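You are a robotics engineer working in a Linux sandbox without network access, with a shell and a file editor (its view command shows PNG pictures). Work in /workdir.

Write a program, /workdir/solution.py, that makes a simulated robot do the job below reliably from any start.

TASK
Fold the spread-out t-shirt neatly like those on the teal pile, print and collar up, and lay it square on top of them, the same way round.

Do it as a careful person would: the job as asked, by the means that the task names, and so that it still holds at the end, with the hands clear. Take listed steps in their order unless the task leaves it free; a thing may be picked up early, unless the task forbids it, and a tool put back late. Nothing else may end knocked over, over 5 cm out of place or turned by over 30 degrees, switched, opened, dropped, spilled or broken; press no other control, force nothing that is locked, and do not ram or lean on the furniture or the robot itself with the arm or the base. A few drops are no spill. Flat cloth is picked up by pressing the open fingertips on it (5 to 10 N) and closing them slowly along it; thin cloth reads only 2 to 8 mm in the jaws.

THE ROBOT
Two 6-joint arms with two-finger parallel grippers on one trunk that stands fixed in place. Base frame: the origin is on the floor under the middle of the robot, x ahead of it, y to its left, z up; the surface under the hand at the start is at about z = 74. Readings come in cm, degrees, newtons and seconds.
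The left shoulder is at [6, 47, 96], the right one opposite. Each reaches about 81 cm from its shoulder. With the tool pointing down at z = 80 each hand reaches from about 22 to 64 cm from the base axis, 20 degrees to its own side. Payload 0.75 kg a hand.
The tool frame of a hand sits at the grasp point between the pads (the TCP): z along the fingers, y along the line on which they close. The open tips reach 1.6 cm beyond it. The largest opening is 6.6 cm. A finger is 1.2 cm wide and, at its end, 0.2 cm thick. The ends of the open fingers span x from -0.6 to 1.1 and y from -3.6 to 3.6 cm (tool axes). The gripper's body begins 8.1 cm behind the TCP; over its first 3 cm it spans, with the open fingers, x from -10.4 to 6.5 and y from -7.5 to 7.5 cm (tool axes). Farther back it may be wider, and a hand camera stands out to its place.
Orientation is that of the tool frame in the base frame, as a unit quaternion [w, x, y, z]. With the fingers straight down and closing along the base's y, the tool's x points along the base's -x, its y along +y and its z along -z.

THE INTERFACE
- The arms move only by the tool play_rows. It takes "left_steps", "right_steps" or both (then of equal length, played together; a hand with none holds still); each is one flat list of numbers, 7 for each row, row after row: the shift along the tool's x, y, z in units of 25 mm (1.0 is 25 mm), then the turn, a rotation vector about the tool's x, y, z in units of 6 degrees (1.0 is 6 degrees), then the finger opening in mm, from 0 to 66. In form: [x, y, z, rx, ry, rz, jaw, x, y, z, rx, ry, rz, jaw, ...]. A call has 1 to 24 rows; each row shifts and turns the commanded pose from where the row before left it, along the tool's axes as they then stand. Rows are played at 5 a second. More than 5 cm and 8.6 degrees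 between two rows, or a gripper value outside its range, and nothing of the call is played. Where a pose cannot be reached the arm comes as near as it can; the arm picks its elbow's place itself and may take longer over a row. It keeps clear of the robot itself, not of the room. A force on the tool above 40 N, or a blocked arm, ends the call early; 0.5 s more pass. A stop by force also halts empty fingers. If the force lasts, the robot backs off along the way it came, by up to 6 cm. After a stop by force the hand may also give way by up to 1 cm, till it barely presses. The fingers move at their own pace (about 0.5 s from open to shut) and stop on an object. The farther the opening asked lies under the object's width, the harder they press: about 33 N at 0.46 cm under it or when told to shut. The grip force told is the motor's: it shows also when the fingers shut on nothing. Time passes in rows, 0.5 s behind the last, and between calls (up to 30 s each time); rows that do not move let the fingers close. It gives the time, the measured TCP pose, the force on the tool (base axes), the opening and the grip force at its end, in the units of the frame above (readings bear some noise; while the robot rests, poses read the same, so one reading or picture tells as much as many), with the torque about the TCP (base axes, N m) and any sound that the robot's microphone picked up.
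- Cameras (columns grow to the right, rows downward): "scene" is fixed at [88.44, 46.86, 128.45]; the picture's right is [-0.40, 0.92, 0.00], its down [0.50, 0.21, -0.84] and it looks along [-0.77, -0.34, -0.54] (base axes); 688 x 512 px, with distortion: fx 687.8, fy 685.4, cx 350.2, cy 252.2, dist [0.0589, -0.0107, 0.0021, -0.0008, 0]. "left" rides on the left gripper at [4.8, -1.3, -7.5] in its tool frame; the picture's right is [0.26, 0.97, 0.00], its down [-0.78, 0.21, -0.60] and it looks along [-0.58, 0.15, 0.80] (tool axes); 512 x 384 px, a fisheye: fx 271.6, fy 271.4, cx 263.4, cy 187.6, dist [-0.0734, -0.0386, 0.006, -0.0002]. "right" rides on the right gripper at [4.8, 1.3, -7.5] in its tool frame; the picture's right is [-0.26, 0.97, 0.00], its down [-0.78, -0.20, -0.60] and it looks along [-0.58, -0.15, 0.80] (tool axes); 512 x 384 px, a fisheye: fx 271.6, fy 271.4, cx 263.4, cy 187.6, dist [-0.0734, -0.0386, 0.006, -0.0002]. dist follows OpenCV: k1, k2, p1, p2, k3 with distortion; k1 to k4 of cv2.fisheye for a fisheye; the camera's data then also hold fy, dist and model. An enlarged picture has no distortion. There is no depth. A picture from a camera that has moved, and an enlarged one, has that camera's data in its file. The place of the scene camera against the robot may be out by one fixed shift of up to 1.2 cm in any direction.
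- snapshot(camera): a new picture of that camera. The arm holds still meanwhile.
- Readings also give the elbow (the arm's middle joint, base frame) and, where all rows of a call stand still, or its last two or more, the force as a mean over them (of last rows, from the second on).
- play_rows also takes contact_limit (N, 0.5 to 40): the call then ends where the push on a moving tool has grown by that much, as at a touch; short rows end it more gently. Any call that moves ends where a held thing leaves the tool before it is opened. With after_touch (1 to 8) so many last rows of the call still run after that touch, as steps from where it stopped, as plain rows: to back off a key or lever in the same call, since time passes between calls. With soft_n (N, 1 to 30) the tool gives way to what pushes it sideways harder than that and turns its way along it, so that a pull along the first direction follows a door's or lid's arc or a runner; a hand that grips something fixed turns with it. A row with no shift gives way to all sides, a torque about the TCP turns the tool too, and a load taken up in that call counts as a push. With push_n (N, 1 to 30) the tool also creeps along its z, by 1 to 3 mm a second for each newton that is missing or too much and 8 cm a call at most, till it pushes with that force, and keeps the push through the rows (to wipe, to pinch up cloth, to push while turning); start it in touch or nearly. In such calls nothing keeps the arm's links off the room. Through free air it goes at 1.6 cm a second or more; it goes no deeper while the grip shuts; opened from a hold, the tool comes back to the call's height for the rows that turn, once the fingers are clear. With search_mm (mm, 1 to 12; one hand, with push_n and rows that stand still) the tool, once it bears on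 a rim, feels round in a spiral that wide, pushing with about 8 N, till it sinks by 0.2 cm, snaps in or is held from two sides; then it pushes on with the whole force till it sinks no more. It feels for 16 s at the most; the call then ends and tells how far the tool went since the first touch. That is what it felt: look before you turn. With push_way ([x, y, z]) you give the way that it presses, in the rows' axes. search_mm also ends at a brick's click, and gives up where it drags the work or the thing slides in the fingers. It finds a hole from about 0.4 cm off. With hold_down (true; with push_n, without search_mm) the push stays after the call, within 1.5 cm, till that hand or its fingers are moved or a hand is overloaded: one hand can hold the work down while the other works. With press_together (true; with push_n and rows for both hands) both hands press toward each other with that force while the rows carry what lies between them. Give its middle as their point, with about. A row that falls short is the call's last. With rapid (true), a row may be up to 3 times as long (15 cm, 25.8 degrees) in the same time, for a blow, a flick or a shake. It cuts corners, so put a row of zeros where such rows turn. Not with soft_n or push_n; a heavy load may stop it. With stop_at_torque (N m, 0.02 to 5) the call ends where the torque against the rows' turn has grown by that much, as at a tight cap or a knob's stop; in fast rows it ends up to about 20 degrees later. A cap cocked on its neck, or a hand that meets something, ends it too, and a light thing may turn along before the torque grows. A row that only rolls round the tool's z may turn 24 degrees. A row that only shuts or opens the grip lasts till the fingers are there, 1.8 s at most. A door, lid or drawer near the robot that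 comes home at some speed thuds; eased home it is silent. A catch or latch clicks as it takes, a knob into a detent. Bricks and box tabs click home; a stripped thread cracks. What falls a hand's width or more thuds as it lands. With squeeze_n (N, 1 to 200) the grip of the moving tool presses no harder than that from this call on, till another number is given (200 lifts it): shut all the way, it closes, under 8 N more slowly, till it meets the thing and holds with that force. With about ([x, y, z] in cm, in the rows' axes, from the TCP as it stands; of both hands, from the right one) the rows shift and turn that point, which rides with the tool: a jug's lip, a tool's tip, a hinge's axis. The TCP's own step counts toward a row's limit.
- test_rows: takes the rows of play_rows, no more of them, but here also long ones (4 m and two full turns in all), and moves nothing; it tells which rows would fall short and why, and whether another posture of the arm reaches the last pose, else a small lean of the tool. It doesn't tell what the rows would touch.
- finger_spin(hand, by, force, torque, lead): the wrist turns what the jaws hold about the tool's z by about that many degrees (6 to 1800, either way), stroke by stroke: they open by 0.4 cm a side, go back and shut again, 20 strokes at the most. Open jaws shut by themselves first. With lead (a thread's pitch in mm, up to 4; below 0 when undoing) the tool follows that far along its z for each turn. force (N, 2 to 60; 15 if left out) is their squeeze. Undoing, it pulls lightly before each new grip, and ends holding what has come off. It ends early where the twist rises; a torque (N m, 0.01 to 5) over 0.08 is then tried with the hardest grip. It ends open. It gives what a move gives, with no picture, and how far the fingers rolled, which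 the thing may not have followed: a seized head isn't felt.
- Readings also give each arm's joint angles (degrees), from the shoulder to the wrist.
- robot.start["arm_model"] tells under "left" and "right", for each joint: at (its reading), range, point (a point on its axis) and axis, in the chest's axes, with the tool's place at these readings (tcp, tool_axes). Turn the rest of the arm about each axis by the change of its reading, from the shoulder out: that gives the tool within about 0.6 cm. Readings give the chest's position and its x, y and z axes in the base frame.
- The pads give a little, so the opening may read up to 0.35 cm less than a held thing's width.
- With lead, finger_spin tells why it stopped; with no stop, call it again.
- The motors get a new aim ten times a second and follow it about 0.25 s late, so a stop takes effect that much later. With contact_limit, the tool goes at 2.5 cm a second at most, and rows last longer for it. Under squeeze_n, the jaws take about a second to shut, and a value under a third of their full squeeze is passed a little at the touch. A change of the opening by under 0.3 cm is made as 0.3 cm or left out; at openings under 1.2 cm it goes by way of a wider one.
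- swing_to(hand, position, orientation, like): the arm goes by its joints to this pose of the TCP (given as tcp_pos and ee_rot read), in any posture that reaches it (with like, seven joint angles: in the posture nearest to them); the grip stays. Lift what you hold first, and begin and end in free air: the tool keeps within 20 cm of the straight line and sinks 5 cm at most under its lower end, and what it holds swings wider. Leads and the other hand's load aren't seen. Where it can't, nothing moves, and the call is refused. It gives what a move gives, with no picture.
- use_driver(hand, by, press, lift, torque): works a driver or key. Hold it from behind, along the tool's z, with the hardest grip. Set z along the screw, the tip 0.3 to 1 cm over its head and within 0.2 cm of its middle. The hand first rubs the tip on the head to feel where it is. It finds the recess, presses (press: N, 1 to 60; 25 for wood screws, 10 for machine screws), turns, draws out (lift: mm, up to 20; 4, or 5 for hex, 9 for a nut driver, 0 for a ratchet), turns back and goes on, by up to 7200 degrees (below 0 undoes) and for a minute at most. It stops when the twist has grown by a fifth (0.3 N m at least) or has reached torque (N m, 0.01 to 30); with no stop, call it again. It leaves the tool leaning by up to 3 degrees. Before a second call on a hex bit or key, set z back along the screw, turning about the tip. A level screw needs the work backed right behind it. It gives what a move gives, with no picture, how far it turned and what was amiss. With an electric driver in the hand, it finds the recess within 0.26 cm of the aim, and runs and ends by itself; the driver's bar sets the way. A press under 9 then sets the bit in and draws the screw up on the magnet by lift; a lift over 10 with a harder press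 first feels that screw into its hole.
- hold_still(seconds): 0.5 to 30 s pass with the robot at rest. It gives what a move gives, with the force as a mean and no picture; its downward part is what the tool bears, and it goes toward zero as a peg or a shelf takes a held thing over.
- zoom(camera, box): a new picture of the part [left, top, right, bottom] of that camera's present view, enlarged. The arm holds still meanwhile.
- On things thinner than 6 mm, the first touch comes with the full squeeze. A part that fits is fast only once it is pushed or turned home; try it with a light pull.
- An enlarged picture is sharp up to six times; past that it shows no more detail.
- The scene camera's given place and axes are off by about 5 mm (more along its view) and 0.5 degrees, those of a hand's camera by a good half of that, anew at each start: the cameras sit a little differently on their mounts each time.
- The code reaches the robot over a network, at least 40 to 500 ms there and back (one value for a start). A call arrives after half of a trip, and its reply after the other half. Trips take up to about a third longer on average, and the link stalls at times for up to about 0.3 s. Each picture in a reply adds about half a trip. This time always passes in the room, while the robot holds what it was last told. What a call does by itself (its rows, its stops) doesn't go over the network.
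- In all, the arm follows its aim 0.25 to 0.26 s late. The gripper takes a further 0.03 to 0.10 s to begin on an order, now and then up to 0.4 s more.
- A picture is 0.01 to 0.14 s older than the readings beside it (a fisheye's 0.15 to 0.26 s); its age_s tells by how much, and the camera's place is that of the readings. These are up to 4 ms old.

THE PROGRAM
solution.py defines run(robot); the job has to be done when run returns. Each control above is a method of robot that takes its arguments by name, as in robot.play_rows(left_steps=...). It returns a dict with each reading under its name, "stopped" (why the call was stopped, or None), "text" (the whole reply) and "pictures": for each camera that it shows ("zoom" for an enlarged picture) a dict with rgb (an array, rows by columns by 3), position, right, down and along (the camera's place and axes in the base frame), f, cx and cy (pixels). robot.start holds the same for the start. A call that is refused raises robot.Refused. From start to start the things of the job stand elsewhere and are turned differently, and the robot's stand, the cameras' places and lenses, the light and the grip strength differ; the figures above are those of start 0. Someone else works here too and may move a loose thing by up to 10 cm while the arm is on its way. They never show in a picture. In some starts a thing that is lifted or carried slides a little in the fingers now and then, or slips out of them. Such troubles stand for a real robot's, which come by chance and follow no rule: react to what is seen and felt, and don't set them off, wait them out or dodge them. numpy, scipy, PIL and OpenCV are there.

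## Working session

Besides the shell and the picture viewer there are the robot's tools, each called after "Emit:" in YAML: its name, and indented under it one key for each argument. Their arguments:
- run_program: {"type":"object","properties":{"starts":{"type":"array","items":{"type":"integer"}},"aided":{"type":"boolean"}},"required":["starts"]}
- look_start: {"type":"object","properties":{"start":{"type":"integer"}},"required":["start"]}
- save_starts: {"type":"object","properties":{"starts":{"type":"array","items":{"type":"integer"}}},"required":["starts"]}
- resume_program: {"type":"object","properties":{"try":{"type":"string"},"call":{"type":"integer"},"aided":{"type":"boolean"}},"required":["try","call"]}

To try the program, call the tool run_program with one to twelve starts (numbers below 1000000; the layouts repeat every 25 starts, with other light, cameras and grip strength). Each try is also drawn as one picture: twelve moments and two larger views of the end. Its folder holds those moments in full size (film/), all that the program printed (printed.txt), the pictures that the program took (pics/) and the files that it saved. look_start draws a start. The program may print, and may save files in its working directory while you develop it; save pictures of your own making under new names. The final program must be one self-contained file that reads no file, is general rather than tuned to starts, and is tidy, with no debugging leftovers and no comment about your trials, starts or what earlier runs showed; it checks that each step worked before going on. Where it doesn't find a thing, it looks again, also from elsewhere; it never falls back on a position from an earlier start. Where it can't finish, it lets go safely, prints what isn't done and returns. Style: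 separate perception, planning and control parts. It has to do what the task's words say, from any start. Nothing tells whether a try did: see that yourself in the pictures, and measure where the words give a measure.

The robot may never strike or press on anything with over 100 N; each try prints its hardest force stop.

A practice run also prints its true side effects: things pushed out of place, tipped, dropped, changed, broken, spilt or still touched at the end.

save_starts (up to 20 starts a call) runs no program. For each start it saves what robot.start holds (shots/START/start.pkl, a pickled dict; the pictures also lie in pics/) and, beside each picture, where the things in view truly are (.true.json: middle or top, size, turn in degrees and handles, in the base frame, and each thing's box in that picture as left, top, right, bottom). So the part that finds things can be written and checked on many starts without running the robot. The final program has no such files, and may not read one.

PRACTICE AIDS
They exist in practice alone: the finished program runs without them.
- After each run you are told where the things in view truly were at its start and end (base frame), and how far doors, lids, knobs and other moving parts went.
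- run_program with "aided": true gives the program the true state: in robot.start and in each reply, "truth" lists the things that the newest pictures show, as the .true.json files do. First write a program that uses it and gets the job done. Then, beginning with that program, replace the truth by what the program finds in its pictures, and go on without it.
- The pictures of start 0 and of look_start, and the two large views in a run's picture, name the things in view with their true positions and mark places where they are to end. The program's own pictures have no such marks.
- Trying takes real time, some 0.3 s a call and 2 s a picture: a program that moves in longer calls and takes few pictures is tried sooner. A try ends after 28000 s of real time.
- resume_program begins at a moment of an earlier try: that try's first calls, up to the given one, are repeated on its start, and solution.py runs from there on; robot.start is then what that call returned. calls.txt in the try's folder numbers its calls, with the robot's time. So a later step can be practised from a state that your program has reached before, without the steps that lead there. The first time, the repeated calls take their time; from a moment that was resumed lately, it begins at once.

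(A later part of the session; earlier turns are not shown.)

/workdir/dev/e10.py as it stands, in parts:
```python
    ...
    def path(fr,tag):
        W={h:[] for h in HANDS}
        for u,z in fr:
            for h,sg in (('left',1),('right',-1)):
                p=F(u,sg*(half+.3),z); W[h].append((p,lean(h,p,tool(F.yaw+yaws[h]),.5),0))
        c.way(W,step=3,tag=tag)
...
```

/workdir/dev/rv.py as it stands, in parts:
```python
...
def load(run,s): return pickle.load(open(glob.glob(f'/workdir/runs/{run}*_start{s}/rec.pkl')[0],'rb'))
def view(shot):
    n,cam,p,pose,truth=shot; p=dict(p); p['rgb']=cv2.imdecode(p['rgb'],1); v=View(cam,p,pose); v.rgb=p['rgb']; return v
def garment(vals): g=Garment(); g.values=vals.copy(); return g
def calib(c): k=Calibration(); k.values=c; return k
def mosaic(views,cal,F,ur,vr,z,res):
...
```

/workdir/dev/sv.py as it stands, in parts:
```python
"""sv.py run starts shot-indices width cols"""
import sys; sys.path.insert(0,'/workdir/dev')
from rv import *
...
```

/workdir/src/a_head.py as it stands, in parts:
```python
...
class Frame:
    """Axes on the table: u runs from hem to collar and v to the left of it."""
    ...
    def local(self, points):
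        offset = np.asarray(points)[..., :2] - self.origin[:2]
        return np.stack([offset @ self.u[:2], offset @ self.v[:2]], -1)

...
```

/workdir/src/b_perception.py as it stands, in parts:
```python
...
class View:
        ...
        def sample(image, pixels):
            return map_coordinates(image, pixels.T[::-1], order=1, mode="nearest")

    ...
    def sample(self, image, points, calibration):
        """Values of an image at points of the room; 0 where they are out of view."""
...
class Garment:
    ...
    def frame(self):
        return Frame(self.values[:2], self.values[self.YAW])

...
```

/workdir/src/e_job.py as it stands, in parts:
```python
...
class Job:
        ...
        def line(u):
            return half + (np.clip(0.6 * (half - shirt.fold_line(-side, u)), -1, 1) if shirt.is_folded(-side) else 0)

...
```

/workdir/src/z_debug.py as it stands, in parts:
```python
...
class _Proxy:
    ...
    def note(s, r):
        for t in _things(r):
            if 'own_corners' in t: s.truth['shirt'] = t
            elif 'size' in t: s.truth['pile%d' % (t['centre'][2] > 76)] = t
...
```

View /workdir/pics/s.png

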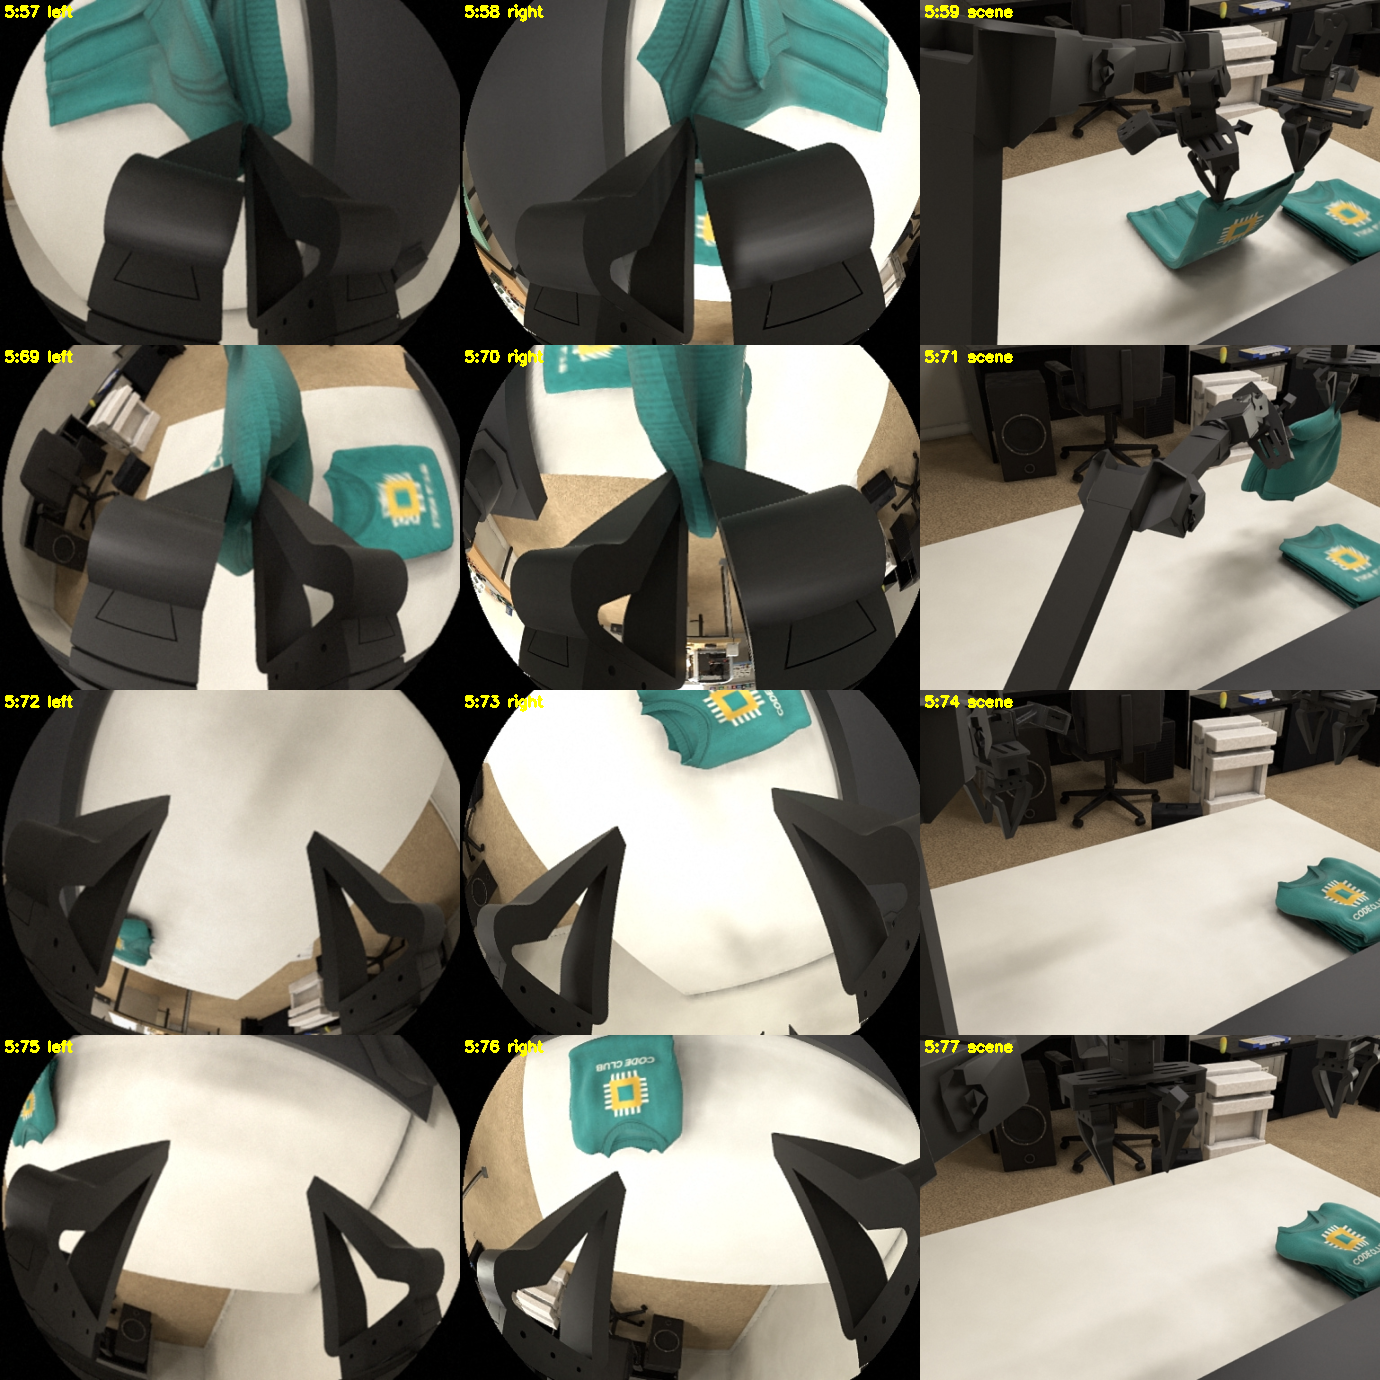

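View /workdir/runs/016_start5/film.png

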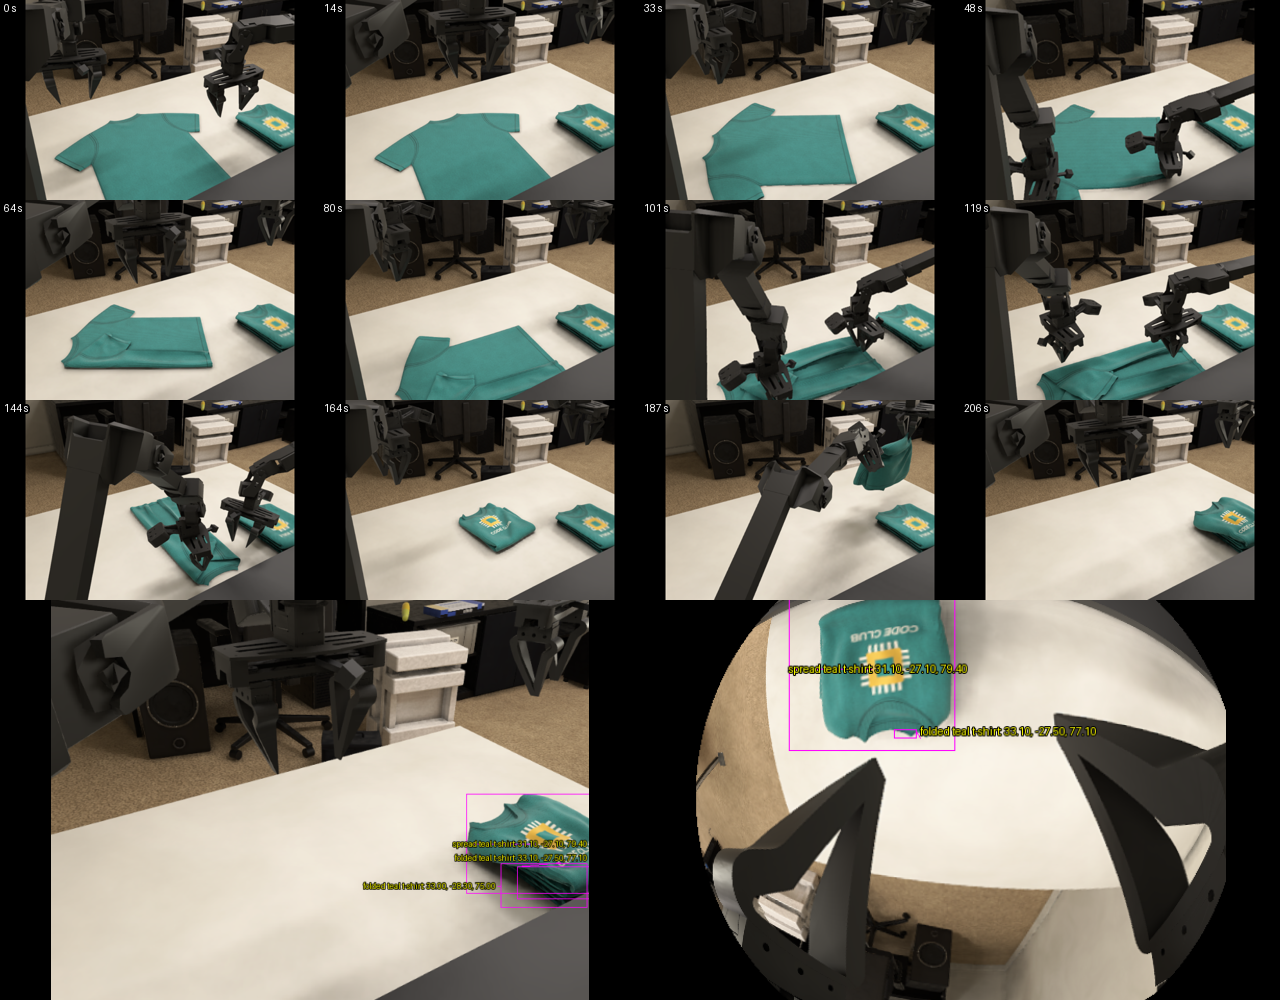

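```bash
cd /workdir; for s in 0 1 2 3 4 5; do echo "== $s"; grep -E "STATE" runs/016_start$s/log.txt | head -7 | cut -c1-170; done; for s in 0 1 2 3 4; do echo "== $s"; awk '/shots=54|shots=45 .*18[01]\./{f=1} f{print} /hem used/{if(f)exit}' runs/016_start$s/log.txt | cut -c1-150 | grep -v -E "^\[.*travel" | tail -n +1 | head -32; done
```

```text
== 0
STATE survey shots=9 pose=[25.3 14.3  8.6] size=1.003 h=0.3 folds=[ 99.  99.  99.  99. -99. -99.] sup=1.00/1.00 miss=-0.5..0.5 pile=[ 38.5 -23.2] 2.6
STATE observe shots=18 pose=[39.1 -3.5 61.1] size=1.003 h=0.3 folds=[ 99.  99.  99.  99. -99. -99.] sup=1.00/1.00 miss=-0.7..0.3 pile=[ 38.5 -23.2] 1.9
STATE observe shots=27 pose=[37.8 -3.4 61.9] size=1.003 h=1.2 folds=[  9.1   8.9  99.   99.  -99.  -99. ] sup=1.00/1.00 miss=-1.6..0.5 pile=[ 38.5 -23.2] 2.0
STATE observe shots=36 pose=[31.6 -5.6 85.9] size=1.003 h=1.2 folds=[  9.4   8.6  99.   99.  -99.  -99. ] sup=1.00/1.00 miss=-1.6..0.3 pile=[ 38.5 -23.2] 2.1
STATE observe shots=45 pose=[33.5 -5.9 84. ] size=1.003 h=1.2 folds=[ 10.3   9.8   8.8   7.7 -99.  -99. ] sup=1.00/1.00 miss=-1.8..0.4 pile=[ 38.5 -23.2] 2.0
STATE observe shots=54 pose=[ 69.8   2.1 182.3] size=1.003 h=1.2 folds=[ 10.5   8.5   9.2   8.6 -99.  -99. ] sup=0.94/1.00 miss=-1.7..0.6 pile=[ 38.5 -23.2] 2.1
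STATE observe shots=66 pose=[ 15.7 -11.6  14.6] size=1.003 h=1.5 folds=[ 9.   9.4  8.8 10.1 14.6 22.3] sup=0.82/0.92 miss=-1.3..1.5 pile=[ 38.5 -23.2] 2.2
== 1
STATE survey shots=9 pose=[21.8 13.7  1.1] size=0.998 h=0.3 folds=[ 99.  99.  99.  99. -99. -99.] sup=1.00/1.00 miss=-0.4..0.5 pile=[ 32.8 -28.6] 2.1
STATE observe shots=18 pose=[39.3 -4.  60.5] size=0.998 h=0.3 folds=[ 99.  99.  99.  99. -99. -99.] sup=1.00/1.00 miss=-0.8..0.5 pile=[ 32.8 -28.5] 1.7
STATE observe shots=27 pose=[37.8 -3.7 60.6] size=0.998 h=1.2 folds=[  8.3   8.1  99.   99.  -99.  -99. ] sup=1.00/1.00 miss=-1.5..0.7 pile=[ 32.8 -28.5] 1.6
STATE observe shots=36 pose=[31.6 -6.1 85.2] size=0.998 h=1.2 folds=[  8.5   7.9  99.   99.  -99.  -99. ] sup=1.00/1.00 miss=-1.5..0.4 pile=[ 32.8 -28.5] 1.6
STATE observe shots=45 pose=[33.8 -6.5 83.5] size=0.998 h=1.2 folds=[  9.8   9.2   9.2   7.5 -99.  -99. ] sup=1.00/1.00 miss=-1.9..0.3 pile=[ 32.8 -28.5] 1.5
STATE observe shots=54 pose=[ 70.3   0.1 180.4] size=0.998 h=1.2 folds=[  9.7   7.6  10.    8.9 -99.  -99. ] sup=1.00/1.00 miss=-1.1..0.6 pile=[ 32.8 -28.5] 1.6
STATE observe shots=66 pose=[ 15.2 -15.5 379.8] size=0.998 h=2.3 folds=[ 8.7  9.9  8.5 10.2 21.8 25.7] sup=1.00/1.00 miss=-1.3..2.8 pile=[ 32.8 -28.5] 1.8
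== 2
STATE survey shots=9 pose=[27.1 11.  10.9] size=1.000 h=0.3 folds=[ 99.  99.  99.  99. -99. -99.] sup=1.00/1.00 miss=-0.6..0.6 pile=[ 33.8 -28.8] 2.5
STATE observe shots=18 pose=[39.6 -3.7 61.4] size=1.000 h=0.3 folds=[ 99.  99.  99.  99. -99. -99.] sup=1.00/1.00 miss=-0.9..0.5 pile=[ 33.8 -28.8] 2.3
STATE observe shots=27 pose=[38.4 -3.5 62.1] size=1.000 h=1.2 folds=[  8.8   8.   99.   99.  -99.  -99. ] sup=1.00/1.00 miss=-1.5..0.5 pile=[ 33.8 -28.8] 2.2
STATE observe shots=36 pose=[31.7 -5.8 85.4] size=1.000 h=1.2 folds=[  9.2   7.9  99.   99.  -99.  -99. ] sup=1.00/1.00 miss=-1.3..0.5 pile=[ 33.8 -28.8] 2.3
STATE observe shots=45 pose=[32.3 -6.5 82.9] size=1.000 h=1.2 folds=[  9.4   8.3   9.2   8.4 -99.  -99. ] sup=1.00/1.00 miss=-1.5..0.5 pile=[ 33.8 -28.8] 2.2
STATE observe shots=54 pose=[ 70.5   2.7 182.7] size=1.000 h=1.2 folds=[  9.7   7.7   9.3   8.8 -99.  -99. ] sup=0.94/1.00 miss=-2.0..0.6 pile=[ 33.7 -28.8] 2.2
STATE observe shots=66 pose=[17.2 -4.7  9.9] size=1.000 h=2.0 folds=[10.2  8.1  8.4 10.1 22.7 21.8] sup=0.97/1.00 miss=-8.3..1.0 pile=[ 33.8 -28.8] 2.2
== 3
STATE survey shots=9 pose=[18.7 14.1 -0.4] size=0.996 h=0.3 folds=[ 99.  99.  99.  99. -99. -99.] sup=0.99/1.00 miss=-0.6..0.6 pile=[ 33.7 -28.6] 2.4
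STATE observe shots=18 pose=[39.3 -4.2 61.5] size=0.996 h=0.3 folds=[ 99.  99.  99.  99. -99. -99.] sup=1.00/1.00 miss=-1.0..0.5 pile=[ 33.7 -28.5] 2.0
STATE observe shots=27 pose=[37.  -4.  61.1] size=0.996 h=1.2 folds=[  7.3   8.8  99.   99.  -99.  -99. ] sup=1.00/1.00 miss=-1.4..0.5 pile=[ 33.7 -28.5] 2.0
STATE observe shots=36 pose=[31.5 -6.  85.6] size=0.996 h=1.2 folds=[  7.6   8.4  99.   99.  -99.  -99. ] sup=1.00/1.00 miss=-1.3..0.4 pile=[ 33.6 -28.5] 2.1
STATE observe shots=45 pose=[34.2 -6.8 84.5] size=0.996 h=1.2 folds=[  9.3  10.    8.6   6.9 -99.  -99. ] sup=1.00/1.00 miss=-1.8..0.4 pile=[ 33.6 -28.5] 2.0
STATE observe shots=54 pose=[ 69.9  -0.8 177.7] size=0.996 h=1.2 folds=[  7.6   8.7  10.3   8.2 -99.  -99. ] sup=1.00/1.00 miss=-1.2..0.7 pile=[ 33.7 -28.5] 2.1
STATE observe shots=66 pose=[ 21.9   2.4 357.8] size=0.996 h=2.6 folds=[ 9.2  8.6  8.9  8.5 21.8 21.9] sup=1.00/1.00 miss=-1.4..1.1 pile=[ 33.7 -28.5] 2.1
== 4
STATE survey shots=9 pose=[26.8 15.9 10.6] size=0.998 h=0.3 folds=[ 99.  99.  99.  99. -99. -99.] sup=1.00/1.00 miss=-0.6..0.4 pile=[ 38.3 -23.3] 2.6
STATE observe shots=18 pose=[38.6 -3.3 59.6] size=0.998 h=0.3 folds=[ 99.  99.  99.  99. -99. -99.] sup=1.00/1.00 miss=-0.8..0.5 pile=[ 38.2 -23.3] 2.1
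STATE observe shots=27 pose=[36.5 -2.9 59.2] size=0.998 h=1.2 folds=[  6.8   8.2  99.   99.  -99.  -99. ] sup=1.00/1.00 miss=-1.6..0.6 pile=[ 38.3 -23.3] 2.2
STATE observe shots=36 pose=[31.8 -5.9 84.7] size=0.998 h=1.2 folds=[  7.5   7.9  99.   99.  -99.  -99. ] sup=1.00/1.00 miss=-1.7..0.6 pile=[ 38.3 -23.2] 2.2
STATE observe shots=45 pose=[32.2 -6.2 82.9] size=0.998 h=1.2 folds=[  7.1   7.    9.8  10.4 -99.  -99. ] sup=1.00/1.00 miss=-2.0..1.2 pile=[ 38.3 -23.3] 2.2
STATE observe shots=54 pose=[ 70.3  -0.4 177. ] size=0.998 h=1.2 folds=[  5.5   8.3   7.8   9.3 -99.  -99. ] sup=0.97/1.00 miss=-2.0..1.5 pile=[ 38.3 -23.3] 2.2
STATE observe shots=66 pose=[ 15.5   3.6 356.5] size=0.998 h=2.3 folds=[10.7  9.8  8.1  7.4 23.8 23.6] sup=1.00/1.00 miss=-7.9..1.4 pile=[ 38.3 -23.3] 2.2
== 5
STATE survey shots=9 pose=[21.9 16.5 -3.6] size=0.998 h=0.3 folds=[ 99.  99.  99.  99. -99. -99.] sup=0.99/1.00 miss=-0.7..0.6 pile=[ 33.6 -28.5] 1.9
STATE observe shots=18 pose=[39.  -3.5 60.6] size=0.998 h=0.3 folds=[ 99.  99.  99.  99. -99. -99.] sup=1.00/1.00 miss=-0.8..0.5 pile=[ 33.5 -28.4] 1.7
STATE observe shots=27 pose=[37.8 -2.8 60.6] size=0.998 h=1.2 folds=[  9.3   8.6  99.   99.  -99.  -99. ] sup=1.00/1.00 miss=-1.2..0.7 pile=[ 33.5 -28.4] 1.7
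STATE observe shots=36 pose=[31.5 -5.9 85.3] size=0.998 h=1.2 folds=[  9.7   8.3  99.   99.  -99.  -99. ] sup=1.00/1.00 miss=-1.2..0.6 pile=[ 33.5 -28.4] 1.7
STATE observe shots=45 pose=[31.7 -6.1 81.7] size=0.998 h=1.2 folds=[  9.4   8.5   9.    7.9 -99.  -99. ] sup=1.00/1.00 miss=-1.4..0.3 pile=[ 33.5 -28.4] 1.7
STATE observe shots=54 pose=[ 70.3   1.6 180.1] size=0.998 h=1.2 folds=[ 10.3   8.3   8.1   8.1 -99.  -99. ] sup=1.00/1.00 miss=-0.9..0.4 pile=[ 33.6 -28.4] 1.6
STATE observe shots=66 pose=[ 19.   -5.4 370.4] size=0.998 h=2.0 folds=[ 8.8  8.6  9.3 10.5 22.5 22.5] sup=0.92/1.00 miss=-6.7..1.5 pile=[ 33.5 -28.4] 1.7
== 0
STATE observe shots=54 pose=[ 69.8   2.1 182.3] size=1.003 h=1.2 folds=[ 10.5   8.5   9.2   8.6 -99.  -99. ] sup=0.94/1.00 miss=-1.7..0.6 pile=[ 38.5 
   TRUE [[1.3, -2.9], [2.0, 4.7], [34.5, -5.6], [34.6, 5.7], [44.3, -0.0]] top 76.2
    l p=[26.7 11.1 85.6] dp=[-0.1 -0.3  0.2] tilt=14 F=[ 1. -1.  2.] op=3.99 g=0.1 q=[54, 16, 0, 108, 16, 50, 116]
    r p=[ 28.  -10.8  85.8] dp=[ 0.7 -0.3  0.3] tilt=8 F=[0. 0. 2.] op=3.88 g=0.0 q=[55, 18, 0, 104, 8, 53, 114]
[95 t=138.0 real=1363] hover<approach<grasp rows=3 
    l p=[26.1  7.5 81.3] dp=[-0.8  0.  -0.1] tilt=13 F=[-2.  2.  1.] op=3.99 g=0.1 q=[57, 25, 0, 102, 15, 46, 119]
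    r p=[27.6 -7.1 81.3] dp=[ 0.3 -0.7 -0.1] tilt=8 F=[-2. -3.  1.] op=3.88 g=0.1 q=[58, 27, 0, 98, 8, 49, 117]
   agreement 0.73 bare 0
[99 t=140.2 real=1375] press<pinch<grasp rows=3 
    l p=[26.6  6.9 75.3] dp=[-0.3 -0.5  0.3] tilt=13 F=[ 1. -1.  1.] op=3.99 g=0.1 q=[57, 33, 0, 103, 18, 37, 117]
    r p=[27.9 -6.7 75.4] dp=[ 0.6 -0.2  0.3] tilt=9 F=[0. 1. 2.] op=3.88 g=0.0 q=[58, 35, 0, 99, 10, 40, 115]
[100 t=143.7 real=1461] press<pinch<grasp rows=14 
    l p=[27.3  7.1 75.1] dp=[-0.7 -0.8  0.6] tilt=13 F=[-3.  2.  8.] op=0.14 g=0.4 q=[56, 34, 0, 102, 18, 37, 115]
    r p=[27.9 -6.4 75. ] dp=[ 0.5 -0.3  0.6] tilt=9 F=[-0. -2.  7.] op=0.21 g=31.4 q=[58, 35, 0, 99, 10, 39, 114]
[101 t=146.0 real=1525] fold_across<run rows=7 
    l p=[27.9  8.3 95.6] dp=[ 0.4  0.5 -1.8] tilt=13 F=[ 1. -2. -1.] op=0.0 g=25.8 q=[55, 15, 0, 87, 13, 73, 123]
    r p=[28.1 -6.8 95.5] dp=[ 0.2 -0.2 -2. ] tilt=7 F=[ 0.  0. -3.] op=0.21 g=30.9 q=[58, 19, 0, 82, 7, 75, 121]
   hem predicted 32.4 {'left': array([27.9,  8.3, 95.6]), 'right': array([28.1, -6.8, 95.5])}
   hem used 32.4 TRUE [[31.6, 1.9], [32.9, -5.7]]
== 1
STATE observe shots=54 pose=[ 70.3   0.1 180.4] size=0.998 h=1.2 folds=[  9.7   7.6  10.    8.9 -99.  -99. ] sup=1.00/1.00 miss=-1.1..0.6 pile=[ 32.8 
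   TRUE [[0.6, -4.8], [1.5, 3.2], [33.6, -7.7], [33.3, 5.0], [43.7, -0.2]] top 76.4
    l p=[27.8 10.9 85.6] dp=[-0.1 -0.4  0.1] tilt=11 F=[ 0. -1.  2.] op=4.18 g=0.1 q=[53, 17, 0, 105, 12, 52, 117]
    r p=[ 28.3 -10.9  85.5] dp=[ 0.6 -0.4  0.1] tilt=15 F=[-0.  1.  1.] op=3.9 g=0.0 q=[53, 17, 0, 105, 14, 48, 117]
[95 t=136.6 real=1482] hover<approach<grasp rows=3 
    l p=[27.4  7.4 81.2] dp=[-0.5  0.2 -0.3] tilt=10 F=[-2.  4.  0.] op=4.18 g=0.0 q=[56, 26, 0, 99, 12, 48, 119]
    r p=[27.9 -7.4 81.1] dp=[ 0.3 -0.9 -0.3] tilt=14 F=[-2. -3.  0.] op=3.9 g=0.0 q=[56, 26, 0, 99, 14, 44, 119]
   agreement 0.86 bare 0
[99 t=138.7 real=1494] press<pinch<grasp rows=3 
    l p=[27.7  6.9 75.2] dp=[-0.1 -0.4  0.1] tilt=11 F=[2. 0. 1.] op=4.18 g=0.0 q=[56, 34, 0, 100, 14, 40, 116]
    r p=[28.2 -6.7 75.2] dp=[ 0.6 -0.3  0.2] tilt=14 F=[1. 0. 2.] op=3.9 g=0.0 q=[56, 34, 0, 99, 16, 36, 117]
[100 t=142.2 real=1572] press<pinch<grasp rows=14 
    l p=[28.2  6.9 74.7] dp=[-0.5 -0.7  0. ] tilt=12 F=[-2.  4. 10.] op=0.14 g=1.0 q=[56, 35, 0, 100, 15, 38, 115]
    r p=[28.3 -6.3 74.7] dp=[ 0.4 -0.1  0.2] tilt=15 F=[-3. -4.  8.] op=0.35 g=21.4 q=[57, 35, 0, 99, 16, 35, 117]
[101 t=144.5 real=1592] fold_across<run rows=8 
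    l p=[28.7  7.9 95.5] dp=[ 0.3  0.4 -2. ] tilt=10 F=[-0. -1. -2.] op=0.1 g=0.0 q=[55, 17, 0, 85, 9, 74, 124]
    r p=[28.6 -7.2 95.4] dp=[ 0.3 -0.4 -2. ] tilt=14 F=[ 1.  0. -3.] op=0.34 g=21.4 q=[56, 17, 0, 83, 12, 71, 123]
   hem predicted 32.3 {'left': array([28.7,  7.9, 95.5]), 'right': array([28.6, -7.2, 95.4])}
   hem used 32.3 TRUE [[30.6, 3.0], [31.6, -4.9]]
== 2
STATE observe shots=54 pose=[ 70.5   2.7 182.7] size=1.000 h=1.2 folds=[  9.7   7.7   9.3   8.8 -99.  -99. ] sup=0.94/1.00 miss=-2.0..0.6 pile=[ 33.7 
   TRUE [[2.6, -2.0], [2.3, 4.0], [34.8, -7.6], [34.7, 5.3], [44.5, -0.3]] top 76.2
    l p=[27.5 11.7 85.5] dp=[-0.  -0.3  0. ] tilt=10 F=[ 1. -1.  2.] op=4.0 g=0.1 q=[53, 16, 0, 107, 11, 51, 116]
    r p=[ 29.  -10.1  85.5] dp=[ 0.7 -0.3  0. ] tilt=11 F=[-0.  0.  2.] op=4.0 g=0.1 q=[54, 19, 0, 101, 11, 53, 116]
[95 t=121.2 real=1366] hover<approach<grasp rows=3 
    l p=[27.3  8.1 81.1] dp=[-0.3  0.1 -0.4] tilt=9 F=[-1.  3.  1.] op=4.0 g=0.0 q=[57, 26, 0, 101, 11, 47, 118]
    r p=[28.5 -6.6 81.1] dp=[ 0.4 -0.9 -0.4] tilt=10 F=[-2. -4.  1.] op=4.0 g=0.0 q=[57, 28, 0, 96, 11, 49, 119]
   agreement 0.92 bare 0
[99 t=122.8 real=1379] press<pinch<grasp rows=3 
    l p=[27.7  7.6 75.1] dp=[ 0.  -0.5  0. ] tilt=10 F=[ 1. -1.  2.] op=4.0 g=0.0 q=[56, 34, 0, 102, 13, 38, 115]
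    r p=[28.8 -6.  75.2] dp=[ 0.6 -0.3  0.1] tilt=11 F=[0. 0. 2.] op=4.0 g=0.1 q=[58, 36, 0, 96, 13, 41, 117]
[100 t=126.2 real=1463] press<pinch<grasp rows=14 
    l p=[28.1  7.8 74.9] dp=[-0.4 -0.7  0.3] tilt=10 F=[-3.  2.  7.] op=0.18 g=32.8 q=[56, 34, 0, 102, 13, 37, 114]
    r p=[28.8 -5.5 74.7] dp=[ 0.5 -0.1  0.1] tilt=11 F=[-2. -3.  9.] op=0.42 g=32.9 q=[58, 37, 0, 96, 13, 40, 117]
[101 t=128.5 real=1532] fold_across<run rows=8 
    l p=[28.6  8.7 95.8] dp=[ 0.3  0.4 -1.7] tilt=8 F=[-1. -0. -3.] op=0.18 g=32.8 q=[55, 15, 0, 87, 8, 74, 122]
    r p=[29.  -6.3 95.6] dp=[ 0.2 -0.3 -1.9] tilt=10 F=[ 1.  1. -2.] op=0.39 g=33.2 q=[57, 19, 0, 80, 9, 75, 123]
   hem predicted 32.1 {'left': array([28.6,  8.7, 95.8]), 'right': array([29. , -6.3, 95.6])}
   hem used 32.1 TRUE [[29.6, 1.8], [30.4, -4.3]]
== 3
STATE observe shots=54 pose=[ 69.9  -0.8 177.7] size=0.996 h=1.2 folds=[  7.6   8.7  10.3   8.2 -99.  -99. ] sup=1.00/1.00 miss=-1.2..0.7 pile=[ 33.7 
   TRUE [[1.0, -5.4], [2.4, 1.3], [36.7, -6.1], [34.2, 5.4], [44.1, -0.2]] top 76.9
    l p=[27.4 11.3 85.5] dp=[-0.1 -0.4  0. ] tilt=13 F=[1. 0. 2.] op=3.89 g=0.0 q=[52, 17, 0, 107, 16, 51, 119]
    r p=[ 27.9 -10.5  85.5] dp=[ 0.4 -0.3 -0. ] tilt=12 F=[-0.  1.  1.] op=3.89 g=0.1 q=[55, 17, 0, 105, 11, 49, 121]
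[96 t=130.4 real=1460] hover<approach<grasp rows=3 
    l p=[27.2  7.7 81.1] dp=[-0.4  0.  -0.3] tilt=12 F=[-3.  3.  1.] op=3.89 g=0.1 q=[55, 26, 0, 101, 15, 48, 122]
    r p=[27.7 -6.9 81.1] dp=[ 0.2 -0.8 -0.4] tilt=11 F=[-2. -4.  2.] op=3.89 g=0.1 q=[58, 27, 0, 99, 11, 46, 123]
   agreement 0.84 bare 0
[100 t=132.2 real=1476] press<pinch<grasp rows=3 
    l p=[27.5  7.3 75.4] dp=[-0.1 -0.4  0.3] tilt=13 F=[1. 0. 3.] op=3.89 g=0.1 q=[55, 34, 0, 102, 18, 39, 119]
    r p=[28.  -6.4 75.1] dp=[ 0.5 -0.2  0. ] tilt=12 F=[-0.  2.  1.] op=3.89 g=0.1 q=[58, 35, 0, 99, 13, 38, 120]
[101 t=135.7 real=1571] press<pinch<grasp rows=14 
    l p=[28.   7.4 75.2] dp=[-0.4 -0.7  0.8] tilt=13 F=[-2.  2.  9.] op=0.0 g=0.2 q=[55, 34, 0, 102, 18, 38, 117]
    r p=[28.2 -6.  74.7] dp=[ 0.5 -0.1  0. ] tilt=12 F=[-2. -3.  6.] op=0.3 g=5.3 q=[58, 35, 0, 99, 14, 36, 120]
[102 t=136.9 real=1582] let_go<grasp<fold_across rows=3 
    l p=[27.6  8.3 79.3] dp=[-0.4  0.8 -1.8] tilt=12 F=[ 0.  0. -2.] op=4.0 g=0.0 q=[54, 28, 0, 102, 16, 46, 120]
[103 t=138.2 real=1592] press<pinch<grasp rows=3 
    l p=[28.4  8.  75.3] dp=[0.  0.3 0.3] tilt=13 F=[-3.  5. 14.] op=3.96 g=0.0 q=[54, 34, 0, 102, 18, 40, 117]
[104 t=141.6 real=1622] press<pinch<grasp rows=14 
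    l p=[29.   7.8 75.3] dp=[-0.2  0.4  0.9] tilt=13 F=[-4.  4.  8.] op=0.44 g=33.1 q=[53, 34, 0, 100, 18, 41, 117]
[105 t=143.8 real=1646] fold_across<run rows=8 
    l p=[28.5  8.3 95.6] dp=[ 0.3  0.4 -1.8] tilt=12 F=[ 0. -0. -2.] op=0.44 g=32.9 q=[54, 16, 0, 87, 12, 74, 126]
    r p=[28.2 -6.5 95.5] dp=[ 0.1 -0.1 -2. ] tilt=11 F=[-1.  1. -2.] op=0.3 g=5.0 q=[57, 18, 0, 82, 10, 73, 126]
   hem predicted 32.0 {'left': array([28.5,  8.3, 95.6]), 'right': array([28.2, -6.5, 95.5])}
   hem used 32.0 TRUE [[31.3, 4.2], [29.6, -2.2]]
== 4
STATE observe shots=54 pose=[ 70.3  -0.4 177. ] size=0.998 h=1.2 folds=[  5.5   8.3   7.8   9.3 -99.  -99. ] sup=0.97/1.00 miss=-2.0..1.5 pile=[ 38.3 
   TRUE [[2.6, -2.2], [2.7, 0.2], [34.4, -8.1], [34.1, 4.8], [44.1, -0.4]] top 78.1
    l p=[28.1 13.1 85.7] dp=[-0.1 -0.2  0.2] tilt=13 F=[0. 0. 1.] op=4.03 g=0.0 q=[51, 15, 0, 108, 14, 50, 109]
    r p=[27.9 -8.8 85.5] dp=[ 0.4 -0.3  0. ] tilt=11 F=[-1.  1.  2.] op=3.89 g=0.0 q=[56, 20, 0, 102, 11, 51, 121]
[95 t=123.0 real=1499] hover<approach<grasp rows=3 
    l p=[27.6  9.4 81.3] dp=[-0.5  0.2 -0.2] tilt=12 F=[-2.  2.  1.] op=4.03 g=0.1 q=[54, 24, 0, 104, 15, 46, 112]
    r p=[27.8 -5.3 81.2] dp=[ 0.2 -0.7 -0.3] tilt=11 F=[-2. -4.  0.] op=3.89 g=0.0 q=[59, 29, 0, 95, 11, 48, 123]
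   agreement 0.83 bare 2
[99 t=124.6 real=1513] press<pinch<grasp rows=3 
    l p=[27.9  8.9 75.2] dp=[-0.2 -0.3  0.1] tilt=12 F=[0. 1. 2.] op=4.03 g=0.1 q=[54, 32, 0, 104, 17, 37, 108]
    r p=[28.1 -4.7 75.2] dp=[ 0.5 -0.2  0.1] tilt=11 F=[-1.  0.  4.] op=3.89 g=0.1 q=[59, 37, 0, 95, 12, 40, 121]
[100 t=128.0 real=1578] press<pinch<grasp rows=14 
    l p=[28.6  8.7 74.7] dp=[-0.5 -0.8  0. ] tilt=13 F=[-2.  2.  9.] op=0.0 g=25.8 q=[53, 33, 0, 103, 18, 36, 107]
    r p=[28.3 -4.6 75.1] dp=[ 0.4 -0.2  0.5] tilt=11 F=[-2. -2.  6.] op=0.65 g=6.7 q=[59, 37, 0, 95, 12, 39, 121]
[101 t=129.2 real=1592] let_go<grasp<fold_across rows=3 
    l p=[28.4  9.5 78.9] dp=[-0.2  0.7 -1.7] tilt=12 F=[ 0.  0. -2.] op=4.0 g=0.1 q=[53, 28, 0, 102, 15, 45, 110]
[102 t=130.1 real=1602] press<pinch<grasp rows=2 
    l p=[29.4  9.6 74.9] dp=[ 0.5  0.4 -0.2] tilt=12 F=[-0. -0.  3.] op=4.0 g=0.0 q=[52, 33, 0, 103, 16, 38, 107]
[103 t=133.5 real=1638] press<pinch<grasp rows=14 
    l p=[29.6  9.1 74.7] dp=[ 0.4  0.3 -0.1] tilt=12 F=[-3.  3.  8.] op=0.54 g=4.7 q=[52, 34, 0, 101, 16, 39, 108]
[104 t=135.7 real=1664] fold_across<run rows=8 
    l p=[28.8 10.  96. ] dp=[ 0.1  0.5 -1.5] tilt=12 F=[ 1. -1. -2.] op=0.29 g=33.3 q=[53, 13, 0, 89, 11, 73, 116]
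    r p=[28.6 -5.1 95.3] dp=[ 0.4 -0.3 -2.2] tilt=10 F=[ 0.  1. -2.] op=0.58 g=3.2 q=[58, 21, 0, 79, 9, 74, 127]
   hem predicted 32.0 {'left': array([28.8, 10. , 96. ]), 'right': array([28.6, -5.1, 95.3])}
   hem used 32.0 TRUE [[29.5, 4.1], [29.7, -0.5]]
```

```bash
cd /workdir; echo hover-slide; grep -h -A2 "hover<approach<slide_to" runs/016*/log.txt | grep -o "op=[0-9.]* g=[0-9.]*" | tr '\n' ';'; echo; echo pinch; for s in 0 1 2 3 4 5; do grep -h -A5 "press<pinch<grasp rows=14" runs/016_start$s/log.txt | grep -o -E "op=[0-9.]* g=[0-9.]*|^\[[0-9]*" | tr '\n' ' ' | sed 's/\(\[[0-9]* [^[]*\[[0-9]*[^[]*\)/\1\n/g'; echo; done; grep -n "def pinch" -A14 dev/base.py dev/e8.py dev/e9.py dev/e10.py | head -70; sed -n 60,70p runs/016_start4/calls.txt | cut -c1-600
```

```text
hover-slide
op=0.0 g=25.9;op=0.0 g=25.5;op=0.0 g=24.1;op=0.0 g=25.7;op=0.0 g=25.8;op=0.0 g=25.1;op=0.0 g=16.3;op=0.0 g=16.2;op=0.0 g=16.7;op=0.0 g=16.8;op=0.0 g=16.5;op=0.0 g=16.5;op=0.0 g=25.1;op=0.0 g=25.6;op=0.0 g=26.1;op=0.0 g=25.9;op=0.0 g=23.6;op=0.0 g=25.8;op=0.0 g=25.8;op=0.0 g=25.3;op=0.0 g=22.7;op=0.0 g=25.3;op=0.0 g=24.9;op=0.0 g=23.1;op=0.0 g=24.4;op=0.0 g=26.1;op=0.0 g=22.4;op=0.0 g=25.9;op=0.0 g=26.1;op=0.0 g=23.8;op=0.0 g=21.3;op=0.0 g=23.4;op=0.0 g=23.8;op=0.0 g=23.6;op=0.0 g=23.4;op=0.0 g=23.2;
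pinch
[34 op=0.21 g=33.0 op=0.42 g=7.9 [35 op=0.17 g=33.1 op=0.38 g=6.7 
[66 op=0.28 g=16.3 op=0.38 g=6.9 [67 op=0.28 g=16.2 op=0.35 g=5.2 
[100 op=0.14 g=0.4 op=0.21 g=31.4 [101 op=0.0 g=25.8 op=0.21 g=30.9 
[121 op=0.21 g=32.9 op=0.0 g=24.8 [122 op=3.99 g=0.0 
[123 [124 op=5.56 g=1.1 
[125 op=4.03 g=0.1 op=4.06 g=0.0 [141 op=5.42 g=0.1 op=5.42 g=1.4 
[142 op=3.95 g=0.0 [144 op=5.53 g=0.0 op=5.53 g=1.9 
[145 op=4.03 g=0.1 [161 op=5.53 g=0.2 op=5.42 g=1.2 
[162 op=4.03 g=0.0 [164 op=0.45 g=33.1 op=0.0 g=25.4 
[165 op=4.06 g=0.1 op=3.99 g=0.0 
[34 op=0.29 g=5.0 op=0.42 g=21.6 [35 op=0.28 g=4.3 op=0.4 g=21.4 
[66 op=0.34 g=3.2 op=0.38 g=4.4 [67 op=0.3 g=2.2 op=0.35 g=3.8 
[100 op=0.14 g=1.0 op=0.35 g=21.4 [101 op=0.1 g=0.0 op=0.34 g=21.4 
[121 op=0.86 g=10.6 op=0.7 g=17.9 [122 op=0.81 g=9.8 op=0.65 g=17.3 

[34 op=0.21 g=34.0 op=0.49 g=3.4 [35 op=0.21 g=32.6 op=0.31 g=32.7 
[66 op=0.21 g=32.6 op=0.57 g=4.7 [67 op=0.21 g=33.0 op=0.34 g=32.9 
[100 op=0.18 g=32.8 op=0.42 g=32.9 [101 op=0.18 g=32.8 op=0.39 g=33.2 

[35 op=0.3 g=12.7 op=0.44 g=6.8 [36 op=0.3 g=12.2 op=0.41 g=5.4 
[67 op=0.37 g=4.8 op=0.37 g=4.9 [68 op=0.37 g=4.3 op=0.37 g=4.2 
[101 op=0.0 g=0.2 op=0.3 g=5.3 [102 op=4.0 g=0.0 
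[103 [104 op=0.44 g=33.1 
[105 op=0.44 g=32.9 op=0.3 g=5.0 
[34 op=0.22 g=33.0 op=0.32 g=32.8 [35 op=0.22 g=32.6 op=0.32 g=32.9 
[66 op=0.29 g=4.0 op=0.5 g=4.0 [67 op=0.29 g=4.2 op=0.25 g=32.9 
[100 op=0.0 g=25.8 op=0.65 g=6.7 [101 op=4.0 g=0.1 
[102 [103 op=0.54 g=4.7 
[104 op=0.29 g=33.3 op=0.58 g=3.2 
[34 op=0.26 g=7.6 op=0.29 g=29.7 [35 op=0.23 g=7.2 op=0.29 g=29.8 
[66 op=0.49 g=6.3 op=0.57 g=2.6 [67 op=0.47 g=6.6 op=0.31 g=30.0 
[100 op=0.47 g=3.5 op=0.18 g=30.0 [101 op=0.29 g=30.2 op=0.18 g=29.2 
[121 op=0.96 g=29.9 op=0.68 g=21.4 [122 op=0.91 g=29.2 op=0.65 g=20.2 

dev/base.py:149:def pinch(c,G,push=6,n=7,shift=None,z=74.3,up=7):
dev/base.py-150-    hover(c,G,z,up); seq=settle(c,G,6)
dev/base.py-151-    for h in G:
dev/base.py-152-        p,R,j=seq[h][-1]; d=np.zeros(3) if shift is None else shift[h]
dev/base.py-153-        seq[h]+=[(p+d*t+[0,0,.05*t],R,j*(1-t)) for t in np.linspace(0,1,n+1)[1:]]; seq[h].append(seq[h][-1])
dev/base.py-154-    c.play(seq,'pinch',push_n=push)
dev/base.py-155-    return {h:c.r[h+'_opening']>.1 for h in G}
dev/base.py-156-def view(h,xy,yaw,z=109):
dev/base.py-157-    for zz in np.arange(z,95,-2):
dev/base.py-158-        R=tool(yaw); d=(zz+9-74)*.27-4.8
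dev/base.py-159-        p=P(np.array(xy)-d*np.array([np.cos(np.radians(yaw)),np.sin(np.radians(yaw))]),zz); p[0]=max(p[0],27)
dev/base.py-160-        if reachable(h,p,R): break
dev/base.py-161-        R=lean(h,p,R)
dev/base.py-162-        if reachable(h,p,R) and R[2,2]<-.96: break
dev/base.py-163-    return p,R,66
60 75.3 s play_rows
61 76.5 s play_rows
62 76.6 s snapshot
63 76.7 s snapshot
64 76.8 s snapshot
65 78.2 s play_rows
66 81.6 s play_rows
67 84.6 s play_rows
68 86.4 s play_rows
69 91.9 s play_rows
70 92.8 s play_rows
```

```bash
cd /workdir; cat > dev/cmp.py <<'E'
import sys; sys.path.insert(0,'/workdir/dev')
from rv import *
ims=[]; res=.07; R=16
for s,i,which,z in [('3',7,'shirt',76.6),('3',7,'pile',78.2),('5',7,'shirt',76.6),('5',8,'pile',80.8),('2',7,'shirt',76.6),('4',0,'pile',78.2)]:
    st,rec=load('016',s); tag,n,gv,pv,c,T=rec['states'][i]
    g=garment(gv if which=='shirt' else pv); F=Frame(g.middle,g.frame.yaw)
    vs=[view(x) for x in rec['shots'][n-6:n]]
    best=max(vs,key=lambda v:(v.sample(v.labels,np.array([F(a,b,z) for a in(-11,0,11) for b in (-8,0,8)]),calib(c))>.5).sum()-np.linalg.norm(v.position[:2]-F.origin[:2])/20)
    im=mosaic([best],calib(c),F,(-R,R),(-R,R),z,res)
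    for k in range(-15,16,5):
        p=int((R-k)/res); cv2.line(im,(0,p),(12,p),(0,0,255),1); cv2.line(im,(p,0),(p,12),(0,0,255),1)
    if which=='shirt' or i==8:
        for q in F.local(np.array(T['shirt']['corners'])): cv2.circle(im,(int((R-q[1])/res),int((R-q[0])/res)),3,(0,0,255),-1)
        for q in F.local(np.array(T['shirt']['own_corners']+[T['shirt']['neck']])): cv2.circle(im,(int((R-q[1])/res),int((R-q[0])/res)),3,(255,0,0),-1)
    if which=='pile':
        P=T['pile1']; G=Frame(P['centre'],P['yaw']+90); cv2.polylines(im,[np.int32([((R-q[1])/res,(R-q[0])/res) for q in F.local(np.array([G(a*11.45,b*9.45) for a,b in((1,1),(1,-1),(-1,-1),(-1,1))]))])],True,(255,0,255),1)
    cv2.putText(im,f'{s}:{i} {which}',(20,30),0,.6,(255,0,0),1); ims.append(im)
cv2.imwrite('/workdir/pics/s.png',np.vstack([np.hstack(ims[0::2]),np.hstack(ims[1::2])]))
E
python3 dev/cmp.py
```

```text
(no output)
```

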